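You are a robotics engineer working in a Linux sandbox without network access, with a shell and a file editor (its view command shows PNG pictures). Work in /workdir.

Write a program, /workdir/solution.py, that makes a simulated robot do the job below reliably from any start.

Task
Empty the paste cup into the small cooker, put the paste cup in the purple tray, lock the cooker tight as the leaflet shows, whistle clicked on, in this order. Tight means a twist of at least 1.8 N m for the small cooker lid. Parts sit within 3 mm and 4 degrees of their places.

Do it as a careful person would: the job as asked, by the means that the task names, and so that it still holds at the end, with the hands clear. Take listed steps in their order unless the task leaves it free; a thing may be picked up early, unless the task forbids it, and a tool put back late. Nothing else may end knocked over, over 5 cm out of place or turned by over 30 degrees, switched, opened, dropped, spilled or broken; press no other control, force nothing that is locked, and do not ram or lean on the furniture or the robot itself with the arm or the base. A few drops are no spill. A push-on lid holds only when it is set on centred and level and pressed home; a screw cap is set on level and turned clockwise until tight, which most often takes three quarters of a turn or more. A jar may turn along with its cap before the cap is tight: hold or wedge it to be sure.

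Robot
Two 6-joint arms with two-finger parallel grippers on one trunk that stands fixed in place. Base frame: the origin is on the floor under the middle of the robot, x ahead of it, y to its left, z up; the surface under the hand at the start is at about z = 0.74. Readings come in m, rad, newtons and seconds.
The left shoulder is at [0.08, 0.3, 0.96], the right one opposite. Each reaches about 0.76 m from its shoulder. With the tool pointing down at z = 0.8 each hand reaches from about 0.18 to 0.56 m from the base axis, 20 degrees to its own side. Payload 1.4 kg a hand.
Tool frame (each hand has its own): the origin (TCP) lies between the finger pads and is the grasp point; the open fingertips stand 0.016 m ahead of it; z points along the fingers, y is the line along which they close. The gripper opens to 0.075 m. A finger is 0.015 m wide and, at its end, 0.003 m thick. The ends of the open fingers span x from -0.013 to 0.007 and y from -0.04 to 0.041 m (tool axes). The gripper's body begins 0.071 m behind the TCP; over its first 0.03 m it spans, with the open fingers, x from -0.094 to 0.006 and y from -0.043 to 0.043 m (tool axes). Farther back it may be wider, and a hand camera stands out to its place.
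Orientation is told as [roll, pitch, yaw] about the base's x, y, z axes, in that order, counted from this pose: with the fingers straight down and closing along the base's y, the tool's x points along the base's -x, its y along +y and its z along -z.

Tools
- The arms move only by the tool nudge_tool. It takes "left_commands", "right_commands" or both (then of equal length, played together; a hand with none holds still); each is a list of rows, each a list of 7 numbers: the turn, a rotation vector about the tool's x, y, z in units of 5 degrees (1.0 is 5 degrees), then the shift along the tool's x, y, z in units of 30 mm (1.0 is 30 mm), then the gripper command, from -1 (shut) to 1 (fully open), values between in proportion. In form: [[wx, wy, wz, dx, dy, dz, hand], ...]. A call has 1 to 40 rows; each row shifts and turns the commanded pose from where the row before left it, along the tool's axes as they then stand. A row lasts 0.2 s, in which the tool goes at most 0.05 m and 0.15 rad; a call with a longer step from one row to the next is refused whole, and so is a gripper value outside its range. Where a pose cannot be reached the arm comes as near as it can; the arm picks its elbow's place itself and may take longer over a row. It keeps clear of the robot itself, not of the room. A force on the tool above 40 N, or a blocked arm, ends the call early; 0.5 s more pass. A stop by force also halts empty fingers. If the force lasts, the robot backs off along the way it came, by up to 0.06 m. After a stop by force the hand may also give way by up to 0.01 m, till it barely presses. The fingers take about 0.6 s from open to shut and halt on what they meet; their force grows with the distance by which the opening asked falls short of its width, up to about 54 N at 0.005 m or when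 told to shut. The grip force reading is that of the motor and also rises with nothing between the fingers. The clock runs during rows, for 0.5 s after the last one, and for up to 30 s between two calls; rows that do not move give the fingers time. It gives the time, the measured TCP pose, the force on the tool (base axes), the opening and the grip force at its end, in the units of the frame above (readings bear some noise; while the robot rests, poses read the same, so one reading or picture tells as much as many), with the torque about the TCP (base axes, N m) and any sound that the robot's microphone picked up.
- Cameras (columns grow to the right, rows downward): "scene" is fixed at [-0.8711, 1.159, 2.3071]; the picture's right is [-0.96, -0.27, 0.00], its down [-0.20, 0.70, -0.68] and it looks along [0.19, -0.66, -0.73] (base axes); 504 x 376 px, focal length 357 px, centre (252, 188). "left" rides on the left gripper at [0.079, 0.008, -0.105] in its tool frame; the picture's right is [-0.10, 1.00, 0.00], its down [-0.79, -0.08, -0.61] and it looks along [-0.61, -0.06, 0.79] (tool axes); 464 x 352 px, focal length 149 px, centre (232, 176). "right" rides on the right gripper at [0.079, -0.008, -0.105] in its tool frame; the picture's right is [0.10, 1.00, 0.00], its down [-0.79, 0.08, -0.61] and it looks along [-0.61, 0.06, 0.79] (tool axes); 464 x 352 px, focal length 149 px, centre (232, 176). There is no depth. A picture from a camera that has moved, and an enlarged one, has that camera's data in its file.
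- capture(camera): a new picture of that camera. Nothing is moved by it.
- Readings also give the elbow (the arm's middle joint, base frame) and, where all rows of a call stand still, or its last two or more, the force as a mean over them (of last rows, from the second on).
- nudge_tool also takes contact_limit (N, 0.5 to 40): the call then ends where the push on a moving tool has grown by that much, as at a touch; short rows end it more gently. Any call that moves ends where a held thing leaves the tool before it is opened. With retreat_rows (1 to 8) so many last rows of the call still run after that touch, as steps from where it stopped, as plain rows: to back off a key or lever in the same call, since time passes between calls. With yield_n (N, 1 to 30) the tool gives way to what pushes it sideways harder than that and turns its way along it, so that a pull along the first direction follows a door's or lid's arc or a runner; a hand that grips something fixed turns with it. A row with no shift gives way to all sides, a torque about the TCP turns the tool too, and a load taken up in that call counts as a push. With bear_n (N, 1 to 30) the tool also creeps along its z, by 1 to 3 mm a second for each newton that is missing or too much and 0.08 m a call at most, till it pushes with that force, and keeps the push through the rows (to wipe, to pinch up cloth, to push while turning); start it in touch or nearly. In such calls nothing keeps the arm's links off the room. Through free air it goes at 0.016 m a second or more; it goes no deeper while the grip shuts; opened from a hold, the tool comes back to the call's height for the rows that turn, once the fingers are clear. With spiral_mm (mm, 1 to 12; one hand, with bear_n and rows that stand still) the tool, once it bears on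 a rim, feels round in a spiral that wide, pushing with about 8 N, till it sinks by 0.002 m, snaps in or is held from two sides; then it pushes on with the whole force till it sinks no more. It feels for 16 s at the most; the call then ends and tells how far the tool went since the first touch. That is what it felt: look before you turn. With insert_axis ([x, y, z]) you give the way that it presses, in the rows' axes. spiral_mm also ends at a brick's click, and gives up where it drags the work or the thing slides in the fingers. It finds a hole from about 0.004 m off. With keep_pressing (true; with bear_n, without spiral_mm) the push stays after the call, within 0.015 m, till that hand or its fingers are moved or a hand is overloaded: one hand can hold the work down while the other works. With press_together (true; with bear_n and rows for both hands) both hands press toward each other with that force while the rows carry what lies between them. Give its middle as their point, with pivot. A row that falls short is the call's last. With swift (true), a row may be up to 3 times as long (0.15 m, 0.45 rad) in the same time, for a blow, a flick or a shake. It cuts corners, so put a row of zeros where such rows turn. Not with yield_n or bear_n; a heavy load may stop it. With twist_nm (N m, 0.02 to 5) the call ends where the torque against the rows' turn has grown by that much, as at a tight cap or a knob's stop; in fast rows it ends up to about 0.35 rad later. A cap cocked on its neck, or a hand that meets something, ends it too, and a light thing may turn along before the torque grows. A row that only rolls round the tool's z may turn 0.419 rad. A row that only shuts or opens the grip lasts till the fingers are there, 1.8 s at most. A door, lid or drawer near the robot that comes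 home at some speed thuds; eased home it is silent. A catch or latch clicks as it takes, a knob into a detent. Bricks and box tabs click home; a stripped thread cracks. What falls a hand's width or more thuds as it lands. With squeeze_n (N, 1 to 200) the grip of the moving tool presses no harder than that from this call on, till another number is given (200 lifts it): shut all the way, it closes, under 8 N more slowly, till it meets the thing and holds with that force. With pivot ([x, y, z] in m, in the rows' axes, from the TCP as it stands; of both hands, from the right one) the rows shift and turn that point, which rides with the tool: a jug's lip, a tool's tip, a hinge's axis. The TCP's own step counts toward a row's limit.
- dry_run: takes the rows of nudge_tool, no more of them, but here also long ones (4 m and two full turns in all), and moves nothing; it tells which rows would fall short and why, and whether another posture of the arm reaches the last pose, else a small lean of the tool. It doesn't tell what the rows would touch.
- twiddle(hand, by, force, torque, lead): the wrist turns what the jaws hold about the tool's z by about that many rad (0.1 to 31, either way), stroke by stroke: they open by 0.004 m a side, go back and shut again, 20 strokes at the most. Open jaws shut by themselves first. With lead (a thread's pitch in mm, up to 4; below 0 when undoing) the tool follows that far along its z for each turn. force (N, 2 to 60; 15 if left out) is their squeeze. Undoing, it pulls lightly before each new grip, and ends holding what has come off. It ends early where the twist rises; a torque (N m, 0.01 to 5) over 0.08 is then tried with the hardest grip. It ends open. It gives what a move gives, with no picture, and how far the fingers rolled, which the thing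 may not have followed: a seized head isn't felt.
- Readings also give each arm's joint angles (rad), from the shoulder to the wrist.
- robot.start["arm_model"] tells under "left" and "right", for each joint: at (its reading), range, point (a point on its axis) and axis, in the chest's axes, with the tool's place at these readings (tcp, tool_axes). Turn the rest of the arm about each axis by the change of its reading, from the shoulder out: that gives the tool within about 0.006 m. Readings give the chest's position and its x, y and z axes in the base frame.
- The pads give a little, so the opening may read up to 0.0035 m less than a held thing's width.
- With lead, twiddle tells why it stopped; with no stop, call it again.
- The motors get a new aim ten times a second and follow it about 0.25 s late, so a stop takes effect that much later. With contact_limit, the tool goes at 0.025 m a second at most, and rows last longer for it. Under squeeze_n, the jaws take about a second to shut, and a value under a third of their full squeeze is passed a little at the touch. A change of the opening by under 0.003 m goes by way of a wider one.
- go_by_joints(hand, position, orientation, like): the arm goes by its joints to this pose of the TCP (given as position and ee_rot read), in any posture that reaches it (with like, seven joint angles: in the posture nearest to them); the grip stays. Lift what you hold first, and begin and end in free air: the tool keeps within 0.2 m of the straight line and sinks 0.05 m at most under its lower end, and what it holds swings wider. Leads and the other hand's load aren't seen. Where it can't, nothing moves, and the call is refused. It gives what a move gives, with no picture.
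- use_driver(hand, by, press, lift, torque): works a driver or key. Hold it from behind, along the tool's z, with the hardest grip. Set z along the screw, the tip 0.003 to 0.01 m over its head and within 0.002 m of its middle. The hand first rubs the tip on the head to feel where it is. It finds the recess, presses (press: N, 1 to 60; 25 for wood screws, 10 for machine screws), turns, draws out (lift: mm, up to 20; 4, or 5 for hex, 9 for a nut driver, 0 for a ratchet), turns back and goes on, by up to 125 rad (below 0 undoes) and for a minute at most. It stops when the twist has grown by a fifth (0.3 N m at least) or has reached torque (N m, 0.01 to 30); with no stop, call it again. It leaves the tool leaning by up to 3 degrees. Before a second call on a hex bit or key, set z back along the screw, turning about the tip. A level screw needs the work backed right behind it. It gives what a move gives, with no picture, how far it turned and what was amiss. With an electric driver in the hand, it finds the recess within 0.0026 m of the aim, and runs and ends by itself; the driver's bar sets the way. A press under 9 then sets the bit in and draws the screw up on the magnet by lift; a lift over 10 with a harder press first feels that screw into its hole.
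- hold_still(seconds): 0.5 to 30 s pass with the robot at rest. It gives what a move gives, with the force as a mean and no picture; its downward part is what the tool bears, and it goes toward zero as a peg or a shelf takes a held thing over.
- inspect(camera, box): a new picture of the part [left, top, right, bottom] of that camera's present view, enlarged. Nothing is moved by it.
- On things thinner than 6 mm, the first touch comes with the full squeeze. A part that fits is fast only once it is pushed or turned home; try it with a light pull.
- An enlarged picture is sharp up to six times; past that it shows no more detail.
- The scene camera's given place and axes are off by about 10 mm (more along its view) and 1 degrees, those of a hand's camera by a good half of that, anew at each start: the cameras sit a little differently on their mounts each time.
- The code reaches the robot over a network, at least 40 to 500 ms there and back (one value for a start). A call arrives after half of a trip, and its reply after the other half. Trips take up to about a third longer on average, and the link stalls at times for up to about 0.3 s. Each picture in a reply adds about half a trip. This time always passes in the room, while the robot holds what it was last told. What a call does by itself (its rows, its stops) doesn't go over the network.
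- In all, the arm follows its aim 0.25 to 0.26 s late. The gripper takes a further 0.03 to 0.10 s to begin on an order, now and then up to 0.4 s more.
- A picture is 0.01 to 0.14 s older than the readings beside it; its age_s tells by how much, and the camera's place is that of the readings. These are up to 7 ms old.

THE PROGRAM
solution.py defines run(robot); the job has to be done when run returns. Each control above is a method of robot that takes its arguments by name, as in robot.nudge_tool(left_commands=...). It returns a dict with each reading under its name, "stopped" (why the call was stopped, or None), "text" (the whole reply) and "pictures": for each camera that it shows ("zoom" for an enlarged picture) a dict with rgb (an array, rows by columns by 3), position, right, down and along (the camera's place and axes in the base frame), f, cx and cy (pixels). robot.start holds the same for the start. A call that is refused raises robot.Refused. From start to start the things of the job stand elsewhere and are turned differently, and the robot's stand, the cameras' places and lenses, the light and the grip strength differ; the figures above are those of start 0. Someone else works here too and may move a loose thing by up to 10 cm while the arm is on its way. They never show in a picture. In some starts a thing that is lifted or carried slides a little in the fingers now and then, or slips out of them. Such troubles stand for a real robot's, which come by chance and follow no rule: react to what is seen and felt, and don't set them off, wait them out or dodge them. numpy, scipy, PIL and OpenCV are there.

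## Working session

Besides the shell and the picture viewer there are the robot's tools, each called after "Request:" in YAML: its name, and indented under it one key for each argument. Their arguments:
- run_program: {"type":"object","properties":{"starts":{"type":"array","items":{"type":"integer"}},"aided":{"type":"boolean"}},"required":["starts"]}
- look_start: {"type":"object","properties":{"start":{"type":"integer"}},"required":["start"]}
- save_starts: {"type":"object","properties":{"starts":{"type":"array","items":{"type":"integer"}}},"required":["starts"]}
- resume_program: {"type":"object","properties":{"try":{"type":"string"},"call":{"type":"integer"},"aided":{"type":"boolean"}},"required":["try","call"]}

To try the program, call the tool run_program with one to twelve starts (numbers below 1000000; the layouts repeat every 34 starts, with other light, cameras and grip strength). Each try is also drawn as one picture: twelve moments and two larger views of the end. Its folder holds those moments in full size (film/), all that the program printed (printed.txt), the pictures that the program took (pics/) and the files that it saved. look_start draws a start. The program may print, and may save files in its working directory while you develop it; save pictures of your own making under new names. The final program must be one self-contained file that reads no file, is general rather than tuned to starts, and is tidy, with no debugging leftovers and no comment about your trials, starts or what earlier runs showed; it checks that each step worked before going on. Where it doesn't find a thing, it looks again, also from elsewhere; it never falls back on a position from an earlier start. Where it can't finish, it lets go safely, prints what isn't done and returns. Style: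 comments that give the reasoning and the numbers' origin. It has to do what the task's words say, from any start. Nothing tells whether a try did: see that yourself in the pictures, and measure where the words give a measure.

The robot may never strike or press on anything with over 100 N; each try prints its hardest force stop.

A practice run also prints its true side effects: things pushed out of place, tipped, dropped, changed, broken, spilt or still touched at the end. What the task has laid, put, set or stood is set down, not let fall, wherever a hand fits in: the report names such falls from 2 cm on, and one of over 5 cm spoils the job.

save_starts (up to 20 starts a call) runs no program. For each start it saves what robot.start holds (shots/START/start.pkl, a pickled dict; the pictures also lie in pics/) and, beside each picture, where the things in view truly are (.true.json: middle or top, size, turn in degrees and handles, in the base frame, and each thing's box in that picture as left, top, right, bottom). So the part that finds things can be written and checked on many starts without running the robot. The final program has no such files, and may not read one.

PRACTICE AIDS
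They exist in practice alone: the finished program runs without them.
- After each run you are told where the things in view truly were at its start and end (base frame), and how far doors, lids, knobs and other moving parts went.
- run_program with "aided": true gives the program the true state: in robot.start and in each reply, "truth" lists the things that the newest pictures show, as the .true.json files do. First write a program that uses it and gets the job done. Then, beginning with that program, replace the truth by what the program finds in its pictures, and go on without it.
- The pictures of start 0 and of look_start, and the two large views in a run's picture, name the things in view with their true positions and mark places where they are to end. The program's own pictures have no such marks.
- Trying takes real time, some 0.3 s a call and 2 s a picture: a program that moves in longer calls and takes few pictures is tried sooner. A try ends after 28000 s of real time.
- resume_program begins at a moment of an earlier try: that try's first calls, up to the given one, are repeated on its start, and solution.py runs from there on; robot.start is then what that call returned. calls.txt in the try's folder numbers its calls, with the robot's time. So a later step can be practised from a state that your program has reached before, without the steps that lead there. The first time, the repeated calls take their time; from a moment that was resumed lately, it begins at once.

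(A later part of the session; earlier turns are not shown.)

```bash
cd /workdir && cat src/60_hands.py
```

```text
# ------------------------------------------------------------ looking, handling

# Places of the left hand (x, y, z, tilt) from which its camera looks over the table; the right one's are mirrored.
LOOKOUTS = [(0.33, 0.3, 1.08, 20), (0.35, 0.1, 1.05, 18), (0.44, 0.42, 1.0, 12), (0.42, 0.2, 1.02, 12),
            (0.5, 0.15, 0.99, 32), (0.5, 0.45, 0.99, 32), (0.28, 0.45, 1.04, 5), (0.28, 0.1, 1.04, 5)]
HOVER = 0.012  # a thing is lined up this far above its first touch; the hand's height scatters by up to 6 mm
BEYOND = 0.004  # and it is lowered this much too far, so that it surely touches


def lookout(arm, x, y, z, tilt):
    return arm.solve(hand(x, y * arm.side, z, 0, tilt * DEG))


def gauge(tool, ahead, aside, up):
    """Turns a miss into multiples of what is allowed (mm): level along the hand, along its jaws, and upward."""
    jaws = tool[:3, 1]
    return np.array([np.cross(jaws, [0, 0, 1]) / ahead, jaws / aside, [0, 0, 1 / up]]) * 1000


class Hands:
    """Looks, grasps and set-downs, each checked before the next begins."""

    def __init__(self, robot):
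        self.motors = Motors(robot)
        self.world = World(self.motors)
        self.plan = Planner(self.world)
        self.arms = self.motors.arms

    def travel(self, arm, *postures):
        """Go to the first of some postures to which the way is direct, or failing that, to which there is any."""
        for detours, q in [(False, q) for q in postures] + [(True, q) for q in postures[:2]]:
            if abs(q - arm.q).max() < 1.5 * DEG:
                return
            path = self.plan.route(arm, q, detours)
            if path is not None:
                return self.motors.follow({arm: path}, 0.65 if self.world.held(arm) else 1.0)
        raise Trouble("no free way was found")

    def straight(self, arm, tool, pace=0.3):
        self.motors.follow({arm: self.plan.line(arm, tool)}, pace)

    def rise(self, arm, height, pace=0.3):
        """Lift the hand straight up, as far toward a height as the arm can."""
        tools = shift(z=np.linspace(height, 0, 9)) @ arm.tool()
        self.straight(arm, tools[np.argmax(arm.slack(arm.solve(tools)) > min(DEG, arm.slack(arm.q) - 1e-6))], pace)

    def park(self, arm):
        self.travel(arm, self.plan.aside(arm))

    def make_way(self, arm, *postures):
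        """Park the other arm if it is near this one's way through some postures."""
        other = self.plan.other(arm)
        way = np.vstack([np.linspace(a, b, 6)[1:] for a, b in zip((arm.q, *postures), postures)])
        if gap_between(self.plan.bulk(arm, way), self.plan.bulk(other, other.q)).min() < 0.06:
            self.park(other)

    def settle(self, arm, point, goal, allowed):
        """Bring a point of the tool to a place; `allowed` is a gauge for the miss.

        Friction leaves each joint about 0.25 degrees off. The wrist has the shortest lever, so it does
        the fine work, and the shoulder moves only for what the wrist cannot do.
        """
        for _ in range(4):
            miss = allowed @ (goal - place(arm.tool(), point[None])[0])
            if abs(miss).max() < 1:
                return
            slopes = allowed @ arm.jacobian(arm.q, point)
            for joints in ([3, 4], [1, 3, 4]):
                change = np.zeros(6)
                change[joints] = np.linalg.lstsq(slopes[:, joints], miss, rcond=None)[0]
                if abs(miss - slopes @ change).max() < 0.8:
                    break
            self.motors.adjust(arm, np.clip(change, -2 * DEG, 2 * DEG) * (abs(change) > 0.1 * DEG))

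    def see(self, arm, *things):
        """Measure things in one enlarged picture; gives those that were found."""
        picture = self.world.shoot(arm, self.world.frame(arm, things))
        return [thing for thing in things if self.world.find(picture, thing)]

    def scan(self, arm):
        """Measure all that a camera shows; gives the things that were found."""
        world, picture = self.world, self.world.shoot(arm)
        if world.leaflet.pose is None:
            world.detect(picture, world.leaflet)
        return [thing for thing in world.things if thing.edges and not thing.hidden and world.find(picture, thing)]

    def search(self, things):
        """Look over the table from one place after another until all the things have been seen."""
        wanted = {thing for thing in things if not thing.holder()}
        for spot, arm in itertools.product(LOOKOUTS, self.arms[::-1]):
            if wanted and not self.world.held(arm):
                try:
                    self.make_way(arm, lookout(arm, *spot))
                    self.travel(arm, lookout(arm, *spot))
                except Trouble:
                    continue
                wanted -= set(self.scan(arm))
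        if wanted:
            raise Trouble("not found: " + ", ".join(sorted(thing.name for thing in wanted)))

    def look_at(self, thing):
        """Look down on a thing with the nearest empty hand, and give that arm."""
        free = [arm for arm in self.arms if not self.world.held(arm)]
        arm = min(free, key=lambda arm: length(arm.base - origin(thing.world())))
        views = self.plan.viewpoints(arm, place(thing.world(), thing.skin), 0.2 + 0.6 * thing.size, 15 * DEG)
        self.make_way(arm, arm.q, *views[:1])
        self.travel(arm, *views)
        if thing not in self.scan(arm):
            raise Trouble("the %s is not where it was" % thing.name)
        return arm

    def gripped(self, arm, thing):
        """The jaws show a thing's width to within the give of the pads, a sixth of it or 2.5 mm."""
        width = self.plan.holds[thing].width
        return abs(arm.width - width) < max(0.0025, width / 6)

    def check_grip(self, arm, thing):
        if not self.gripped(arm, thing):
            raise Trouble("the %s is not in the hand" % thing.name)

    def unmoved(self, thing, before):
        step = difference(before, thing.world())
        return length(step[3:]) < 0.02 and abs(step[2]) < 10 * DEG * thing.turns + np.pi * (not thing.turns)

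    def grasp_pose(self, thing, tool):
        """A grasp in the base frame, raised if the fingertips would dig into the table or clamp the pot's rim."""
        pose = thing.world() @ tool
        floor = origin(self.world.pot.world())[2] + POT_TOP + 0.001 if thing.parent is self.world.pot else self.world.floor(pose)
        tips = place(pose, np.array([[0.0056, 0, 0.016], [-0.0044, 0, 0.016]]))
        return shift(z=max(0, floor - tips[:, 2].min())) @ pose

    def pick(self, arm, thing, tool):
        """Grasp a thing with the tool at a pose in its frame, and lift it. Does nothing if it has been moved."""
        world, hold, before = self.world, self.plan.holds[thing], thing.world()
        high = arm.solve(shift(z=np.array([0.11, 0.09, 0.075, RISE[-1]])) @ before @ tool)
        high = high[np.argmax(np.r_[arm.slack(high[:-1]) > SLACK, True])]
        self.make_way(arm, high, arm.solve(before @ tool))
        arm.opening = hold.opening
        self.travel(arm, high)
        # From high up the thing shows whole; the second look, close by, leaves little way to err on.
        for height in (thing.skin[:, 2].max() - tool[2, 3] + 0.03, 0):
            if thing not in (self.scan(arm) if height else self.see(arm, thing)):
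                raise Trouble("the %s is not where it was" % thing.name)
            if not self.unmoved(thing, before):
                return self.rise(arm, 0.04 * (not height))
            self.straight(arm, shift(z=height) @ self.grasp_pose(thing, tool))
        pose = self.grasp_pose(thing, tool)
        self.settle(arm, np.zeros(3), origin(pose), gauge(pose, *hold.allowed))
        self.motors.jaws(arm, 0.0)
        self.check_grip(arm, thing)
        # Shutting centres the thing between the pads; otherwise it stays as it stood.
        grip = invert(arm.tool()) @ thing.world()
        grip = shift(y=-(grip @ tool)[1, 3]) @ grip
        world.put(thing, arm.tool() @ grip, spread(2, 2, 1.5, 1.5), arm)
        arm.load = np.r_[thing.weight, place(grip, thing.centre)[0]]
        self.rise(arm, RISE[-1], 0.25)
        self.check_grip(arm, thing)

    def watch(self, arm, points, postures):
        """Go to the first of some postures, and post the other hand to see some points meanwhile. Gives that arm."""
        self.make_way(arm, *postures)
        self.travel(arm, postures[0])
        other = self.plan.other(arm)
        views = self.plan.viewpoints(other, points, 0.27, 42 * DEG, np.vstack(self.plan.bulk(arm, postures)))
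        if views:
            self.travel(other, *views)
        return other

    def aim(self, arm, thing, goal):
        """The best of a goal's poses for a thing as it is now held, relative to the goal's support."""
        yaws = turn(2, self.plan.holds[thing].yaws)
        score, tools = self.plan.access(arm, thing, goal, (yaws @ invert(thing.pose))[None])
        if not np.isfinite(score).any():
            return None
        best = score[:, 0].argmax()
        return goal.poses[best] @ tools[best, 0] @ thing.pose

    def carry(self, thing, make_goal):
        """Carry a held thing high over its goal and make sure that this is still there. Gives goal, seat and watcher."""
        arm = thing.holder()
        self.see(arm, thing)
        for _ in range(3):
            goal = make_goal()
            seat = self.aim(arm, thing, goal)
            if seat is None:
                raise Trouble("the %s cannot be brought to its place as it is held" % thing.name)
            before = goal.frame() @ seat
            points = place(before, thing.skin)
            if goal.support:
                points = np.vstack([points, place(goal.frame(), goal.support.skin)])
            postures = arm.solve(shift(z=np.array([RISE[-1] - 0.01, 0])) @ before @ invert(thing.pose))
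            watcher = self.watch(arm, points, postures)
            if goal.support not in [None, *self.scan(watcher)] and goal.support not in self.scan(arm):
                raise Trouble("the %s is not where it was" % goal.support.name)
            after = goal.frame() @ seat
            free = goal.entry is not None or self.plan.room_at(thing, after[None]) > 0.005
            if free and length(origin(after - before)) < 0.02:
                return goal, seat, watcher
        raise Trouble("the place for the %s keeps changing" % thing.name)

    def lower(self, thing, goal, seat, watcher):
        """Line a held thing up over its seat by sight, and lower it until it touches."""
        arm, exact, before = thing.holder(), goal.entry is not None, goal.frame() @ seat
        for looks in range(5 if exact else 1):
            self.check_grip(arm, thing)
            if looks:
                seen = self.see(watcher, goal.support, thing) + self.see(arm, goal.support, thing)
                if len(set(seen)) < 2 or length(origin(goal.frame() @ seat - before)) > 0.02:
                    raise Trouble("the %s could not be lined up" % thing.name)
            else:
                self.see(arm, thing)
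            # The thing hovers on the arc along which the shoulder will lower it.
            point = origin(thing.pose)
            q = arm.solve(shift(z=goal.entry or 0.0) @ goal.frame() @ seat @ invert(thing.pose))
            arc = arm.jacobian(q, point)[:, 1]
            hover = arm.tool(q + SHOULDER * HOVER / arc[2])
            # It may miss that arc by 0.8 mm, a step of the sticky wrist, and be 7 mm off along it.
            allowed = np.array([[1, 0, -arc[0] / arc[2]], [0, 1, -arc[1] / arc[2]], [0, 0, 0.12]]) / 0.0008
            miss = abs(allowed @ origin(hover @ thing.pose - thing.world())).max()
            askew = length(difference(arm.tool(), hover)[:3]) > 2 * DEG
            if looks and miss < 1.15 + 0.15 * looks and not askew:
                break
            if miss > 6 or askew or not looks:
                self.straight(arm, hover, 0.25)
            if exact:
                self.settle(arm, point, origin(hover @ thing.pose), allowed)
        self.motors.sink(arm, point, origin(thing.world() - goal.frame() @ seat)[2] + BEYOND)

    def press(self, thing, force):
        """Hand a held thing's weight over to its seat and press it down with some force more."""
        self.motors.lean(thing.holder(), np.r_[-force, origin(thing.pose)])

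    def release(self, thing, support):
        """Let go of a thing that stands, and draw the hand away upward."""
        world, arm, pose = self.world, thing.holder(), thing.world()
        arm.load = np.zeros(4)
        self.motors.jaws(arm, self.plan.holds[thing].opening)
        if support in (None, world.tray):
            world.put(thing, upright(*origin(pose)[:2], world.floor(pose), heading(pose)), spread(0.3, 3, 4, 0.5))
        else:
            world.put(thing, pose, spread(2, 2, 2, 2), support)
        self.rise(arm, 0.08, 0.4)

    def set_down(self, thing, make_goal):
        """Set a held thing down on the table or in the tray."""
        self.lower(thing, *self.carry(thing, make_goal))
        self.press(thing, 0.3)
        self.release(thing, None)

    def free_hands(self, keep=None):
        for thing in self.world.things:
            if thing.holder() and thing is not keep:
                self.set_down(thing, lambda: self.plan.free_places(thing))

    def fetch(self, thing, make_goal):
        """Get a thing into a hand that can bring it to a goal, setting it down for a new grasp if need be."""
        self.free_hands(keep=thing)
        for _ in range(5):
            if thing.holder():
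                if self.aim(thing.holder(), thing, make_goal()) is not None:
                    return
                stopover = self.plan.stopover(thing, make_goal())
                self.set_down(thing, lambda: stopover)
                self.look_at(thing)
            score, arm, tool = self.plan.transfer(thing, make_goal())
            if not np.isfinite(score):
                score, arm, tool = self.plan.transfer(thing, self.plan.stopover(thing, make_goal()))
            if not np.isfinite(score):
                raise Trouble("no grasp leads on with the %s" % thing.name)
            self.pick(arm, thing, tool)
        raise Trouble("the %s could not be fetched" % thing.name)

    def recover(self, needed):
        """After a trouble: note what is still held, draw both hands back, and look for the things needed next."""
        for arm in self.arms:
            thing = self.world.held(arm)
            if thing and self.gripped(arm, thing):
                arm.load = np.r_[thing.weight, place(thing.pose, thing.centre)[0]]
            else:
                if thing:  # there is no telling where it fell
                    thing.pose = thing.parent = thing = None
                arm.load = np.zeros(4)
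                if arm.opening == 0 and arm.width > 0.002:
                    self.motors.jaws(arm, min(arm.width + 0.02, OPEN))
            if self.plan.clearance(arm, arm.q, arm.width, thing, thing and thing.pose) < TRANSIT:
                self.rise(arm, 0.06)
        for arm in sorted(self.arms, key=lambda arm: self.world.held(arm) is not None):
            self.park(arm)
        self.search(needed)
```

```bash
cd /workdir && cat src/70_job.py; cat dev/h_trace.py; cat dev/rec.py; cat tools/log.sh tools/build.sh
```

```text
# ----------------------------------------------------------------------- job

class Job(Hands):
    """The steps in the order of the task and of the leaflet. Each may be called again after a trouble."""

    def survey(self):
        world = self.world
        things = [thing for thing in world.things if thing.edges]
        if world.tray.pose is None:
            for arm in self.arms:
                any(world.calibrate(arm) for _ in range(2))
            self.motors.follow({arm: np.linspace(arm.q, lookout(arm, *LOOKOUTS[0]), 20) for arm in self.arms})
        self.search(things)
        feet = np.vstack([place(thing.world(), thing.skin[(thing.skin[:, 2] == 0) & (
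            (length(thing.skin) < 0.1) | (thing is world.tray))]) for thing in things])[:, :2]
        world.area = feet.min(0) + 0.02, feet.max(0) - 0.02

    def aim_cup(self):
        """Hold the cup over the pot, tipped by 30 degrees, well short of running. Gives the poses for the whole pour."""
        cup, pot = self.world.cup, self.world.pot
        arm = cup.holder()
        self.see(arm, cup)
        score, poses = self.plan.pour(arm, cup.pose)
        if not np.isfinite(score):
            self.free_hands()
            raise Trouble("the cup cannot be tipped over the pot as it is held")
        before, path = pot.world(), arm.solve(pot.world() @ poses @ invert(cup.pose))
        watcher = self.watch(arm, place(before, pot.skin), path[[0, 3, 7, -1]])
        self.motors.follow({arm: path[:4]}, 0.5)
        self.see(arm, cup)
        if not self.gripped(arm, cup) or pot not in self.scan(watcher) or not self.unmoved(pot, before):
            self.motors.follow({arm: path[3::-1]}, 0.5)
            self.check_grip(arm, cup)
            raise Trouble("the pot is not where it was")
        return poses

    def empty_cup(self):
        cup, pot = self.world.cup, self.world.pot
        for _ in range(3):
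            if not cup.holder():
                score, arm, tool = self.plan.transfer(cup, self.plan.tray_places(), pour=True)
                if not np.isfinite(score):
                    raise Trouble("no grasp of the cup allows pouring")
                self.pick(arm, cup, tool)
        if not cup.holder():
            raise Trouble("the cup keeps moving")
        arm, poses = cup.holder(), self.aim_cup()
        path = arm.solve(pot.world() @ poses @ invert(cup.pose))
        self.motors.follow({arm: path[4:]}, 0.28)
        # The paste is thick: it gets time, and a light shake for what clings.
        self.motors.send({arm: [arm.command]}, rest=20)
        self.motors.follow({arm: path[[-2, -1, -2, -1]]}, 0.8)
        self.motors.send({arm: [arm.command]}, rest=15)
        cup.weight = arm.load[0] = 0.6
        cup.spots = [(STEEL, points, weight) for _, points, weight in cup.spots]
        self.motors.follow({arm: path[::-1]}, 0.6)

    def stow_cup(self):
        world, cup = self.world, self.world.cup
        self.fetch(cup, self.plan.tray_places)
        self.set_down(cup, self.plan.tray_places)
        arm = self.look_at(cup)
        if world.floor(cup.world()) == TABLE:
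            raise Trouble("the cup is not in the tray")
        # From above, paste colours the whole inside of the cup; a drop on the lip hardly counts.
        inside = [(YELLOW, np.vstack([ring(radius, 0.072, 12) for radius in (0.007, 0.014, 0.02)]), 1)]
        if world.shoot(arm, world.frame(arm, [cup])).spot_score(invert(arm.camera()) @ cup.world(), inside) > 0.15:
            raise Trouble("there is still paste in the cup", redo=self.empty_cup)

    def seated(self, thing, support, height, play):
        """Whether a thing sits level, within its play of a support's axis, and at most 4 mm too high."""
        pose = invert(support.world()) @ thing.world()
        return length(origin(pose)[:2]) < play and abs(pose[2, 3] - height) < 0.004 and lean(pose) < 3 * DEG

    def seat_gasket(self):
        gasket, pot = self.world.gasket, self.world.pot
        # The outer finger comes to rest on the rim, with the gasket just at the top of its recess.
        goal = Goal(pot, shift(z=POT_TOP)[None], entry=0.0)
        gasket.hidden = False
        self.fetch(gasket, lambda: goal)
        arm, (_, seat, watcher) = gasket.holder(), self.carry(gasket, lambda: goal)
        self.lower(gasket, goal, seat, watcher)
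        if not self.seated(gasket, pot, POT_TOP + 0.002, 0.0025):
            raise Trouble("the gasket has strayed on the way down")
        self.release(gasket, pot)
        pot.spots[0] = (GLOSS, *pot.spots[0][1:])  # the rim now looks black as well as grey
        seen = self.see(watcher, gasket, pot) + self.see(arm, gasket, pot)
        if gasket not in seen or not self.seated(gasket, pot, GASKET_SEAT, 0.003):
            raise Trouble("the gasket does not lie in its seat")

    def set_lid(self):
        gasket, lid, pot = self.world.gasket, self.world.lid, self.world.pot
        goal = Goal(pot, upright(0, 0, LID_SEAT, LOCK_TURN)[None], entry=0.008)
        gasket.hidden = False
        self.fetch(lid, lambda: goal)
        arm, (_, seat, watcher) = lid.holder(), self.carry(lid, lambda: goal)
        if not self.seated(gasket, pot, GASKET_SEAT, 0.004):
            raise Trouble("the gasket has left its seat", redo=self.seat_gasket)
        gasket.hidden = True
        self.lower(lid, goal, seat, watcher)
        self.press(lid, 1.0)
        # A lid that has missed rests on the rim, 9 mm higher.
        if lid not in self.see(watcher, lid, pot) or not self.seated(lid, pot, LID_SEAT, 0.005):
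            raise Trouble("the lid has not dropped into its seat")
        # The first 10 degrees take little twist and bring the lugs under the rim.
        arc = pot.world() @ turn(2, np.linspace(0, -10, 11) * DEG) @ invert(pot.world())
        self.motors.follow({arm: arm.solve(arc @ arm.tool())}, 0.15, touch=True)
        self.release(lid, pot)
        self.see(watcher, lid, pot)

    def lock_angle(self):
        return heading(invert(self.world.pot.world()) @ self.world.lid.world())

    def squeeze(self, roles, poses):
        """Push the handles together, a newton harder each time. Gives the angle left and the twist that was felt."""
        pot, radius, twist = self.world.pot.world(), roles[0][2], 0.0
        for force in np.r_[2:PUSH_FORCE + 5.1] * 0.195 / radius:
            tips = {way: place(invert(pot) @ arm.tool(), PUSH_POINT[None])[0] for arm, way, *_ in roles}
            apart = np.diff([np.arctan2(tips[way][1] + way * 0.014, tips[way][0]) for way in (1, -1)])[0]
            if apart < -7 * DEG or any(abs(tips[way][2] - PUSH_HEIGHT[way]) > 0.012 for way in tips):
                return 0.0, 0.0  # a hand has slipped off
            if twist > 2.2 and force * radius > (PUSH_FORCE + 0.5) * 0.195:
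                break
            # Each hand is aimed where it is now, but at its proper height and radius; what the command
            # leads by is the force. The pot's side is aimed at its first place, so that nothing drifts.
            across, commands = (pot @ turn(2, apart / 2))[:3, 1], {}
            for (arm, way, *_), tool in zip(roles, poses(0, apart).values()):
                q = arm.solve(tool)
                commands[arm] = [arm.aim(q, arm.deflection(q, way * force * across, PUSH_POINT))]
            self.motors.send(commands, rest=3, stray=25 * DEG)
            # Friction makes the hand that holds read low, so the smaller reading is a lower bound.
            twist = min(abs(arm.wrench[2] + np.cross(origin(arm.tool() - pot), arm.wrench[3:])[2]) for arm in self.arms)
        return apart, twist

    def tighten(self):
        """One hand's shut fingers stop the pot's handle while the other's push the lid's handle onto it."""
        world, plan, lid, pot = self.world, self.plan, self.world.lid, self.world.pot
        if not self.seated(lid, pot, LID_SEAT, 0.005):
            raise Trouble("the lid is not in its seat", redo=self.set_lid)
        roles, before = plan.pushers(pot.world()), pot.world()
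        if roles is None:
            raise Trouble("the handles are out of reach")

        def poses(pot_angle, lid_angle):
            return {arm: plan.push_poses(pot.world(), way, pot_angle if way > 0 else lid_angle, *pose)
                    for arm, way, *pose in roles}

        for arm, *_ in roles:
            q = arm.solve(shift(z=0.05) @ poses(-8 * DEG, self.lock_angle() + 8 * DEG)[arm])
            if arm is roles[0][0]:
                self.make_way(arm, q)
            arm.opening = 0.0
            self.travel(arm, q)
            if lid not in self.see(arm, lid, pot) or not self.unmoved(pot, before):
                raise Trouble("the cooker is not where it was")
        beside = poses(-5 * DEG, self.lock_angle() + 5 * DEG)
        self.motors.follow({arm: plan.line(arm, tool) for arm, tool in beside.items()}, 0.3)
        for arm, tool in beside.items():
            self.settle(arm, PUSH_POINT, place(tool, PUSH_POINT[None])[0], gauge(tool, 6, 4, 2))
        touching = poses(0, self.lock_angle())
        self.motors.follow({arm: plan.line(arm, tool) for arm, tool in touching.items()}, 0.15, touch=True)
        apart, twist = self.squeeze(roles, poses)
        self.motors.send({arm: np.linspace(arm.command, arm.aim(arm.solve(tool)), 8)
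                          for arm, tool in poses(-6 * DEG, apart + 6 * DEG).items()})
        for arm in self.arms:
            self.rise(arm, 0.07, 0.4)
        world.loosen(pot, spread(0, 3, 3, 0))
        world.put(lid, pot.world() @ upright(0, 0, LID_SEAT, apart), spread(0.5, 3, 1, 1), pot)
        self.look_at(lid)
        if twist < 1.8 or self.lock_angle() > 6 * DEG:
            raise Trouble("the lid is not tight")

    def click_whistle(self):
        whistle, lid = self.world.whistle, self.world.lid
        goal = Goal(lid, shift(z=WHISTLE_SEAT)[None], entry=0.011)
        self.fetch(whistle, lambda: goal)
        _, seat, watcher = self.carry(whistle, lambda: goal)
        self.motors.heard = ""
        self.lower(whistle, goal, seat, watcher)
        for force in (2, 4, 6, 8):
            if "snap" not in self.motors.heard:
                self.press(whistle, force)
        if "snap" not in self.motors.heard:
            raise Trouble("the whistle has not clicked on")
        self.release(whistle, lid)
        self.see(watcher, whistle, lid)

    def withdraw(self):
        self.free_hands()
        for arm in self.arms:
            self.park(arm)

    def work(self, steps):
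        """Carry out steps of (method, things needed, words) in order. Gives the words for those not done."""
        methods, index, fresh = [step[0] for step in steps], 0, True
        troubles = dict.fromkeys(methods, 0)
        while index < len(steps) and max(troubles.values()) < 6:
            method, needed, _ = steps[index]
            try:
                if not fresh:
                    self.recover(needed)
                method()
                index, fresh = index + 1, True
            except Trouble as trouble:
                print("Trouble: %s." % trouble)
                troubles[method] += 1
                index, fresh = methods.index(trouble.redo or method), False
        return [words for _, _, words in steps[index:]]


def run(robot):
    job = Job(robot)
    tray, lid, pot, cup, gasket, whistle, _ = job.world.things
    undone = job.work([
        (job.survey, [], "find the things"),
        (job.empty_cup, [cup, pot], "empty the paste cup into the cooker"),
        (job.stow_cup, [cup, tray], "put the cup in the tray"),
        (job.seat_gasket, [gasket, pot], "lay the gasket in the rim"),
        (job.set_lid, [lid, pot], "set the lid on"),
        (job.tighten, [lid], "turn the lid tight"),
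        (job.click_whistle, [whistle, lid], "click the whistle on")])
    undone += job.work([(job.withdraw, [], "clear the hands")])
    print("Not done: %s." % "; ".join(undone) if undone else "All steps are done.")
# ---- dev: trace
import traceback, json as _json
NAMES={'tray':'purple tray','lid':'small cooker lid','pot':'small cooker','cup':'paste cup','gasket':'gasket','whistle':'red-topped whistle','leaflet':'leaflet'}
def true_pose(truth,name):
    o=truth.get(NAMES.get(name))
    if o is None or name=='leaflet': return None
    a=o['yaw']*DEG; off={'pot':0.054,'lid':0.0625}.get(name,0); x,y=o['centre'][0]-off*np.cos(a),o['centre'][1]-off*np.sin(a)
    return upright(x,y,o['foot_top_z'][0],a if name in('pot','lid','tray') else 0)
def fm(v,k=1e3,n=1): return '('+','.join(('%.'+str(n)+'f')%(x*k) for x in np.ravel(v))+')'
def nm(a): return a.name if hasattr(a,'name') else ('goal:'+nm(a.support) if isinstance(a,Goal) else ('%.3g'%a if isinstance(a,float) else (a if isinstance(a,str) else '')))
R=None; J=None; DEPTH=[0]; PICS=True
def stamp(): return '%3d %5.1f '%(R.n,R.last['time_s'])+' '*DEPTH[0]
def traced(cls,name,after=None,pre=True):
    f=getattr(cls,name)
    def g(self,*a,**k):
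        if pre: say(stamp()+name,*[nm(x) for x in a])
        DEPTH[0]+=1
        try: r=f(self,*a,**k)
        except Trouble as t:
            if not getattr(t,'said',0): t.said=1; say(stamp()+'TROUBLE',t)
            raise
        finally: DEPTH[0]-=1
        if after:
            o=after(self,r,*a,**k)
            if o: say(stamp()+o)
        return r
    setattr(cls,name,g)
def dots(im,px,col,s,r=1.0):
    for u,v in px:
        if abs(u)<3000 and abs(v)<3000: cv2.circle(im,(int(round((u*s-.5)*16)),int(round((v*s-.5)*16))),int(r*16),col,-1,cv2.LINE_AA,4)
def a_find(W,ok,pic,t):
    if not PICS: return ('+' if ok else 'MISS')+' %s %s'%(pic.arm.name[0],t.name)+('' if t.pose is None else ' s%.2f'%W.visible(pic,t,t.world())[1]) if not ok and t.pose is not None and W.visible(pic,t,t.world())[1]>.1 else None
    e=R.log[-1]
    if 'im' not in e.keys():
        im=cv2.resize(e['cam']['rgb'],None,fx=2,fy=2,interpolation=cv2.INTER_CUBIC); m=cv2.resize(pic.free,None,fx=2,fy=2,interpolation=cv2.INTER_NEAREST)
        im[cv2.morphologyEx(m,cv2.MORPH_GRADIENT,np.ones((2,2)))>0]=(0,255,255); 
        for x in R.log: x.pop('im',None)
        e['im']=im
    share=0
    if t.pose is not None:
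        rows,share=W.visible(pic,t,t.world())
        if len(rows): dots(e['im'],pic.project(invert(pic.arm.camera())@t.world(),rows[:,:3])[0],(0,255,0) if ok else (255,0,0),2)
    cv2.imwrite('v%03d.jpg'%e['n'],e['im'][...,::-1],[1,88])
    if not ok and share<.3 and e['box'] is None: return
    T=true_pose(R.truth,t.name) if NAMES[t.name] in R.fresh else None; o=''
    if t.pose is not None:
        P=t.world(); o=' at'+fm(origin(P),1,4)+('y%.1f'%(heading(P)/DEG) if t.turns else '')+' l%.1f'%(lean(P)/DEG)
        if T is not None: o+=' err'+fm(origin(P)-origin(T))+('y%.1f'%(((heading(P)-heading(T))/DEG+90)%180-90) if t.turns else '')
    n=getattr(W,'note',None); W.note=None
    return '%s %s %s s%.1f%s %s'%('+' if ok else 'MISS',pic.arm.name[0],t.name,share,o,'' if n is None else ' '.join('%.2f/%.2f'%x for x in n[0])+' !%d'%n[1])
def a_settle(H,r,arm,point,goal,allowed): return 'settled '+fm(allowed@(place(arm.tool(),point[None])[0]-goal),1)
def a_straight(H,r,arm,tool,*a,**k): return 'straight %s to%s miss%s rot%s'%(arm.name[0],fm(origin(tool),1,3),fm(origin(arm.tool())-origin(tool)),fm(difference(tool,arm.tool())[:3],1/DEG))
def a_travel(H,r,arm,*qs): return 'travel %s %s t%d miss%s'%(arm.name[0],fm(origin(arm.tool()),1,3),np.arccos(-arm.tool()[2,2])/DEG,fm(min((arm.q-q for q in qs),key=length),1/DEG))
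def rel(arm):
    W=J.world; t=W.held(arm)
    if t is None: return ''
    b=W.lid if t is W.whistle else W.pot; P=t.world(); d=origin(P)-origin(b.world())
    return ' %s rel%s l%.1f'%(t.name,fm(d),lean(P)/DEG)+(' y%.1f'%(heading(invert(b.world())@P)/DEG) if t.turns else '') if length(d[:2])<.03 else ' z%.4f'%P[2,3]
traced(World,'find',a_find,False); traced(Hands,'settle',a_settle,False); traced(Hands,'straight',a_straight,False); traced(Hands,'travel',a_travel,False)
traced(Motors,'adjust',lambda M,r,arm,c:'adjust'+fm(c,1/DEG,2)+rel(arm),False)
traced(Motors,'jaws',lambda M,r,arm,o:'jaws %s %.0f -> %.1f'%(arm.name[0],o*1e3,arm.width*1e3)+rel(arm),False)
traced(Motors,'lean',lambda M,r,arm,l:'lean %.1f%s F%s %s'%(l[0],rel(arm),fm(arm.wrench[3:],1),M.heard),False)
traced(Motors,'sink',lambda M,r,arm,p,d:'sink %.1f%s F%s lead%s %s'%(d*1e3,rel(arm),fm(arm.wrench[3:],1),fm(arm.lead(),1/DEG),M.heard),False)
def a_send(M,r,commands,rest=1,stray=0):
    if stray>.3:
        P=J.world.pot.world(); return 'push '+' '.join('%s tip%s tw%.2f F%s'%(a.name[0],fm(place(invert(P)@a.tool(),PUSH_POINT[None]),1e3,0),a.wrench[2]+np.cross(origin(a.tool())-origin(P),a.wrench[3:])[2],fm(a.wrench[3:],1,0)) for a in M.arms)
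traced(Motors,'send',a_send,False)
def a_seated(H,r,t,s,h,play):
    P=invert(s.world())@t.world(); return 'SEATED %s %s %s up %.1f tilt %.1f yaw %.1f'%(r,t.name,fm(origin(P)[:2]),(P[2,3]-h)*1e3,lean(P)/DEG,heading(P)/DEG)
traced(Job,'seated',a_seated,False)
for n in 'search look_at pick carry lower release set_down recover'.split(): traced(Hands,n)
for n in 'survey empty_cup stow_cup seat_gasket set_lid tighten click_whistle'.split(): traced(Job,n)
_init=Job.__init__
def _job(self,robot):
    global J; J=self; _init(self,robot)
Job.__init__=_job
#CUT
# state is saved at each step's start; RESUME = (run dir, call) goes on from there
RESUME=None
ARM=('q','offset','mount','command','lag','bias','load','opening','width','travel','wrench')
def dump(step):
    W=J.world; pickle.dump(dict(step=step,start=R.start0,arms=[{k:getattr(a,k) for k in ARM} for a in J.arms],cov=W.cov,area=W.area,truth=R.truth,
        things=[(t.pose,getattr(t.parent,'name',None),t.hidden,t.weight,t.spots) for t in W.things]),open('state%03d.pkl'%R.n,'wb'))
_work=Job.work
def work(self,steps):
    global RESUME
    if RESUME:
        S=RESUME; RESUME=None; W=self.world; W.cov,W.area=S['cov'],S['area']; by={x.name:x for x in (*W.things,*self.arms)}
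        for a,d in zip(self.arms,S['arms']): a.__dict__.update(d)
        for t,(t.pose,p,t.hidden,t.weight,t.spots) in zip(W.things,S['things']): t.parent=by.get(p)
        steps=steps[[s[0].__name__ for s in steps].index(S['step']):]
    return _work(self,steps)
Job.work=work
def saving(name):
    f=getattr(Job,name)
    def g(self): dump(name); return f(self)
    g.__name__=name; setattr(Job,name,g)
for n in 'survey empty_cup stow_cup seat_gasket set_lid tighten click_whistle'.split(): saving(n)
_run=run
def run(robot):
    global R,RESUME; R=Rec(robot); t0=_time.time(); R.start0=robot.start
    if RESUME:
        R.n=RESUME[1]; RESUME=pickle.load(open('/workdir/runs/%s/state%03d.pkl'%RESUME,'rb')); R.start=R.start0=RESUME['start']; R.truth=RESUME['truth']; R.last=R.start
    try: _run(R)
    except BaseException: say(traceback.format_exc()); raise
    finally:
        for x in R.log: x.pop('im',None)
        R.save(); say('real %.0f s, %d calls, %d pictures'%(_time.time()-t0,R.n,len(R.log)),{k:round(v) for k,v in R.t.items()},'cpu %.0f'%_time.process_time())
# ---- dev harness
import pickle, time as _time
np.set_printoptions(precision=4, suppress=True, linewidth=200)
def say(*a):
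    with open('say.txt', 'a') as f: print(*a, file=f)
class Rec:
    def __init__(s, robot):
        s.robot = robot; s.start = robot.start; s.Refused = robot.Refused; s.n = 0; s.t = {}; s.log = []; s.last = robot.start; s.truth = {o['name']: o for o in robot.start.get('truth', [])}; s.fresh = []
    def __getattr__(s, k):
        def f(**kw):
            s.n += 1; t0 = _time.time(); r = getattr(s.robot, k)(**kw); s.t[k] = s.t.get(k, 0) + _time.time() - t0
            for l in r['text'].splitlines():
                if r.get('stopped') or any(w in l for w in ('short', 'reach', 'heard', 'clear')): say('    TEXT', l[:200]) if ':' not in l[:30] or any(w in l for w in ('short', 'reach', 'heard', 'clear', 'stop')) else 0
            if 'left_position' in r: s.last = r
            if r.get('truth'): s.truth.update({o['name']: o for o in r['truth']}); s.fresh = [o['name'] for o in r['truth']]
            if k in ('capture', 'inspect'):
                s.log.append(dict(n=s.n, h=kw['camera'], box=kw.get('box'), cam=list(r['pictures'].values())[0], r={a: b for a, b in s.last.items() if a not in ('pictures', 'text', 'truth')}, truth=dict(s.truth), fresh=s.fresh))
            return r
        return f
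    def save(s): pickle.dump(dict(start={k: v for k, v in s.start.items() if k != 'pictures'}, log=s.log), open('log.pkl', 'wb'))
#!/bin/bash
# log.sh DIR [from [to]]: the trace without routine sightings of other things
d=$(ls -d /workdir/runs/*_start$1 | tail -1); [ -d "/workdir/runs/$1" ] && d=/workdir/runs/$1
awk -v a=${2:-0} -v b=${3:-9999} '{n=$1+0; if ($1 ~ /^[0-9]+$/) cur=n} cur>=a && cur<=b' $d/say.txt | grep -v -E "travel . \(0.(29|30).,-?0.4[78].,1.0|\+ . tray|search $" | sed -E 's/ +/ /g' | cut -c1-170
#!/bin/bash
# build.sh [harness]: joins src/ into lib.py; solution.py is that, plus a dev harness if one is named
cd /workdir; python3 - "$@" <<'P'
import glob,sys
t="\n\n\n".join(open(f).read().strip("\n") for f in sorted(glob.glob("src/*.py")))+"\n"
open("dev/lib.py","w").write(t)
if len(sys.argv)>1:
    open("solution.py","w").write(t+("" if sys.argv[1]=="final" else "".join("\n\n"+open(f).read() for f in sys.argv[1:])))
P
```

```bash
cd /workdir && cat tools/mock.sh && tools/build.sh dev/rec.py dev/h_trace.py && (nohup nice -n 19 tools/mock.sh > /dev/null 2>&1 &)
```

```text
#!/bin/bash
# mock.sh [-d]: all layouts on two cores
cd /workdir; export OMP_NUM_THREADS=1 OPENBLAS_NUM_THREADS=1
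python3 dev/mock.py $1 $(seq ${2:-0} 2 $((${2:-0}+33))) > tmp/mockA.txt 2>&1 & python3 dev/mock.py $1 $(seq $((${2:-0}+1)) 2 $((${2:-0}+33))) > tmp/mockB.txt 2>&1; wait; sort -n tmp/mockA.txt tmp/mockB.txt > tmp/mock.txt
```

Request:
run_program:
  starts: [0,2,4,5]
  aided: true

```text
start 0: the program ran to its end; ended at 475 s after 228 calls; force stops 0; side effects: none; picture: runs/026_start0/film.png
truly, at the start (base frame, m): paste cup middle [0.437, -0.315, 0.776], turned -90.0 degrees; small cooker middle [0.509, -0.157, 0.794], turned 150.0 degrees; kanji tray top [0.491, 0.119, 0.744], turned -93.0 degrees; gasket middle [0.546, 0.115, 0.757], turned -93.0 degrees; small cooker lid middle [0.468, -0.527, 0.765], turned -145.0 degrees; red-topped whistle middle [0.41, 0.184, 0.759], turned 87.0 degrees; purple tray middle [0.491, 0.119, 0.747], turned -93.0 degrees; leaflet middle [0.787, -0.185, 0.873], turned -90.0 degrees
truly, at the end (base frame, m): small cooker middle [0.508, -0.157, 0.794], turned 147.0 degrees; kanji tray top [0.491, 0.119, 0.744], turned -93.0 degrees; small cooker lid middle [0.501, -0.153, 0.862], turned 147.0 degrees; red-topped whistle middle [0.554, -0.187, 0.889], turned 49.0 degrees
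Trouble: the arm fell short.
Trouble: the cooker is not where it was.
Trouble: the whistle has not clicked on.
Trouble: the whistle has not clicked on.
Trouble: the whistle has not clicked on.
All steps are done.

start 2: the program ran to its end; ended at 374 s after 138 calls; force stops 0; side effects: none; picture: runs/026_start2/film.png
truly, at the start (base frame, m): paste cup middle [0.444, -0.33, 0.776], turned -97.0 degrees; small cooker middle [0.509, -0.157, 0.794], turned 150.0 degrees; kanji tray top [0.479, 0.125, 0.744], turned 89.0 degrees; gasket middle [0.424, 0.126, 0.757], turned 89.0 degrees; small cooker lid middle [0.52, -0.529, 0.765], turned -172.0 degrees; red-topped whistle middle [0.563, 0.064, 0.759], turned -91.0 degrees; purple tray middle [0.479, 0.125, 0.747], turned 89.0 degrees; leaflet middle [0.787, -0.185, 0.873], turned -90.0 degrees
truly, at the end (base frame, m): paste cup middle [0.555, 0.145, 0.78], turned -69.0 degrees; small cooker middle [0.509, -0.158, 0.794], turned 150.0 degrees; kanji tray top [0.479, 0.125, 0.744], turned 89.0 degrees; gasket middle [0.556, -0.185, 0.848], turned 53.0 degrees; small cooker lid middle [0.494, -0.184, 0.863], turned 178.0 degrees
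Trouble: the cooker is not where it was.
Trouble: the cooker is not where it was.
Trouble: the cooker is not where it was.
Trouble: the cooker is not where it was.
Trouble: the cooker is not where it was.
Trouble: the cooker is not where it was.
Not done: turn the lid tight; click the whistle on.

start 4: the program ran to its end; ended at 308 s after 128 calls; force stops 0; side effects: none; picture: runs/026_start4/film.png
truly, at the start (base frame, m): paste cup middle [0.378, -0.295, 0.776], turned -91.0 degrees; small cooker middle [0.459, -0.107, 0.794], turned 150.0 degrees; kanji tray top [0.444, 0.246, 0.744], turned -171.0 degrees; gasket middle [0.453, 0.192, 0.757], turned -171.0 degrees; small cooker lid middle [0.454, -0.471, 0.765], turned 176.0 degrees; red-topped whistle middle [0.49, 0.34, 0.759], turned 9.0 degrees; purple tray middle [0.444, 0.246, 0.747], turned -171.0 degrees; leaflet middle [0.737, -0.135, 0.873], turned -90.0 degrees
truly, at the end (base frame, m): paste cup middle [0.375, 0.308, 0.78], turned -65.0 degrees; small cooker middle [0.46, -0.108, 0.794], turned 149.0 degrees; gasket middle [0.507, -0.138, 0.848], turned 156.0 degrees; small cooker lid middle [0.444, -0.132, 0.863], turned 176.0 degrees; red-topped whistle middle [0.49, 0.34, 0.759], turned 9.0 degrees; purple tray middle [0.444, 0.246, 0.747], turned -171.0 degrees
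Trouble: the cooker is not where it was.
Trouble: the cooker is not where it was.
Trouble: the cooker is not where it was.
Trouble: the cooker is not where it was.
Trouble: the cooker is not where it was.
Trouble: the cooker is not where it was.
Not done: turn the lid tight; click the whistle on.

start 5: the program ran to its end; ended at 667 s after 349 calls; force stops 0; side effects: none; picture: runs/026_start5/film.png
truly, at the start (base frame, m): paste cup middle [0.458, -0.315, 0.776], turned -94.0 degrees; small cooker middle [0.464, -0.131, 0.794], turned 179.0 degrees; kanji tray top [0.533, 0.192, 0.744], turned -173.0 degrees; gasket middle [0.54, 0.138, 0.757], turned -173.0 degrees; small cooker lid middle [0.482, -0.557, 0.765], turned 127.0 degrees; red-topped whistle middle [0.582, 0.284, 0.759], turned 7.0 degrees; purple tray middle [0.533, 0.192, 0.747], turned -173.0 degrees; leaflet middle [0.788, -0.211, 0.873], turned -88.0 degrees
truly, at the end (base frame, m): paste cup middle [0.471, 0.245, 0.78], turned -43.0 degrees; small cooker middle [0.463, -0.131, 0.794], turned 177.0 degrees; kanji tray top [0.533, 0.192, 0.744], turned -173.0 degrees; small cooker lid middle [0.455, -0.132, 0.862], turned 178.0 degrees; red-topped whistle middle [0.267, 0.686, 0.753], turned 42.0 degrees
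Trouble: the lid has not dropped into its seat.
Trouble: the cooker is not where it was.
Trouble: the lid is not tight.
Trouble: the whistle has not clicked on.
Trouble: the arm was stopped: stopped in row 34 (left hand): the held thing left the tool; the commanded pose is now the measured one.
Trouble: the whistle is not where it was.
Trouble: the whistle is not where it was.
Trouble: the whistle is not where it was.
Trouble: the whistle is not where it was.
Not done: click the whistle on.
```

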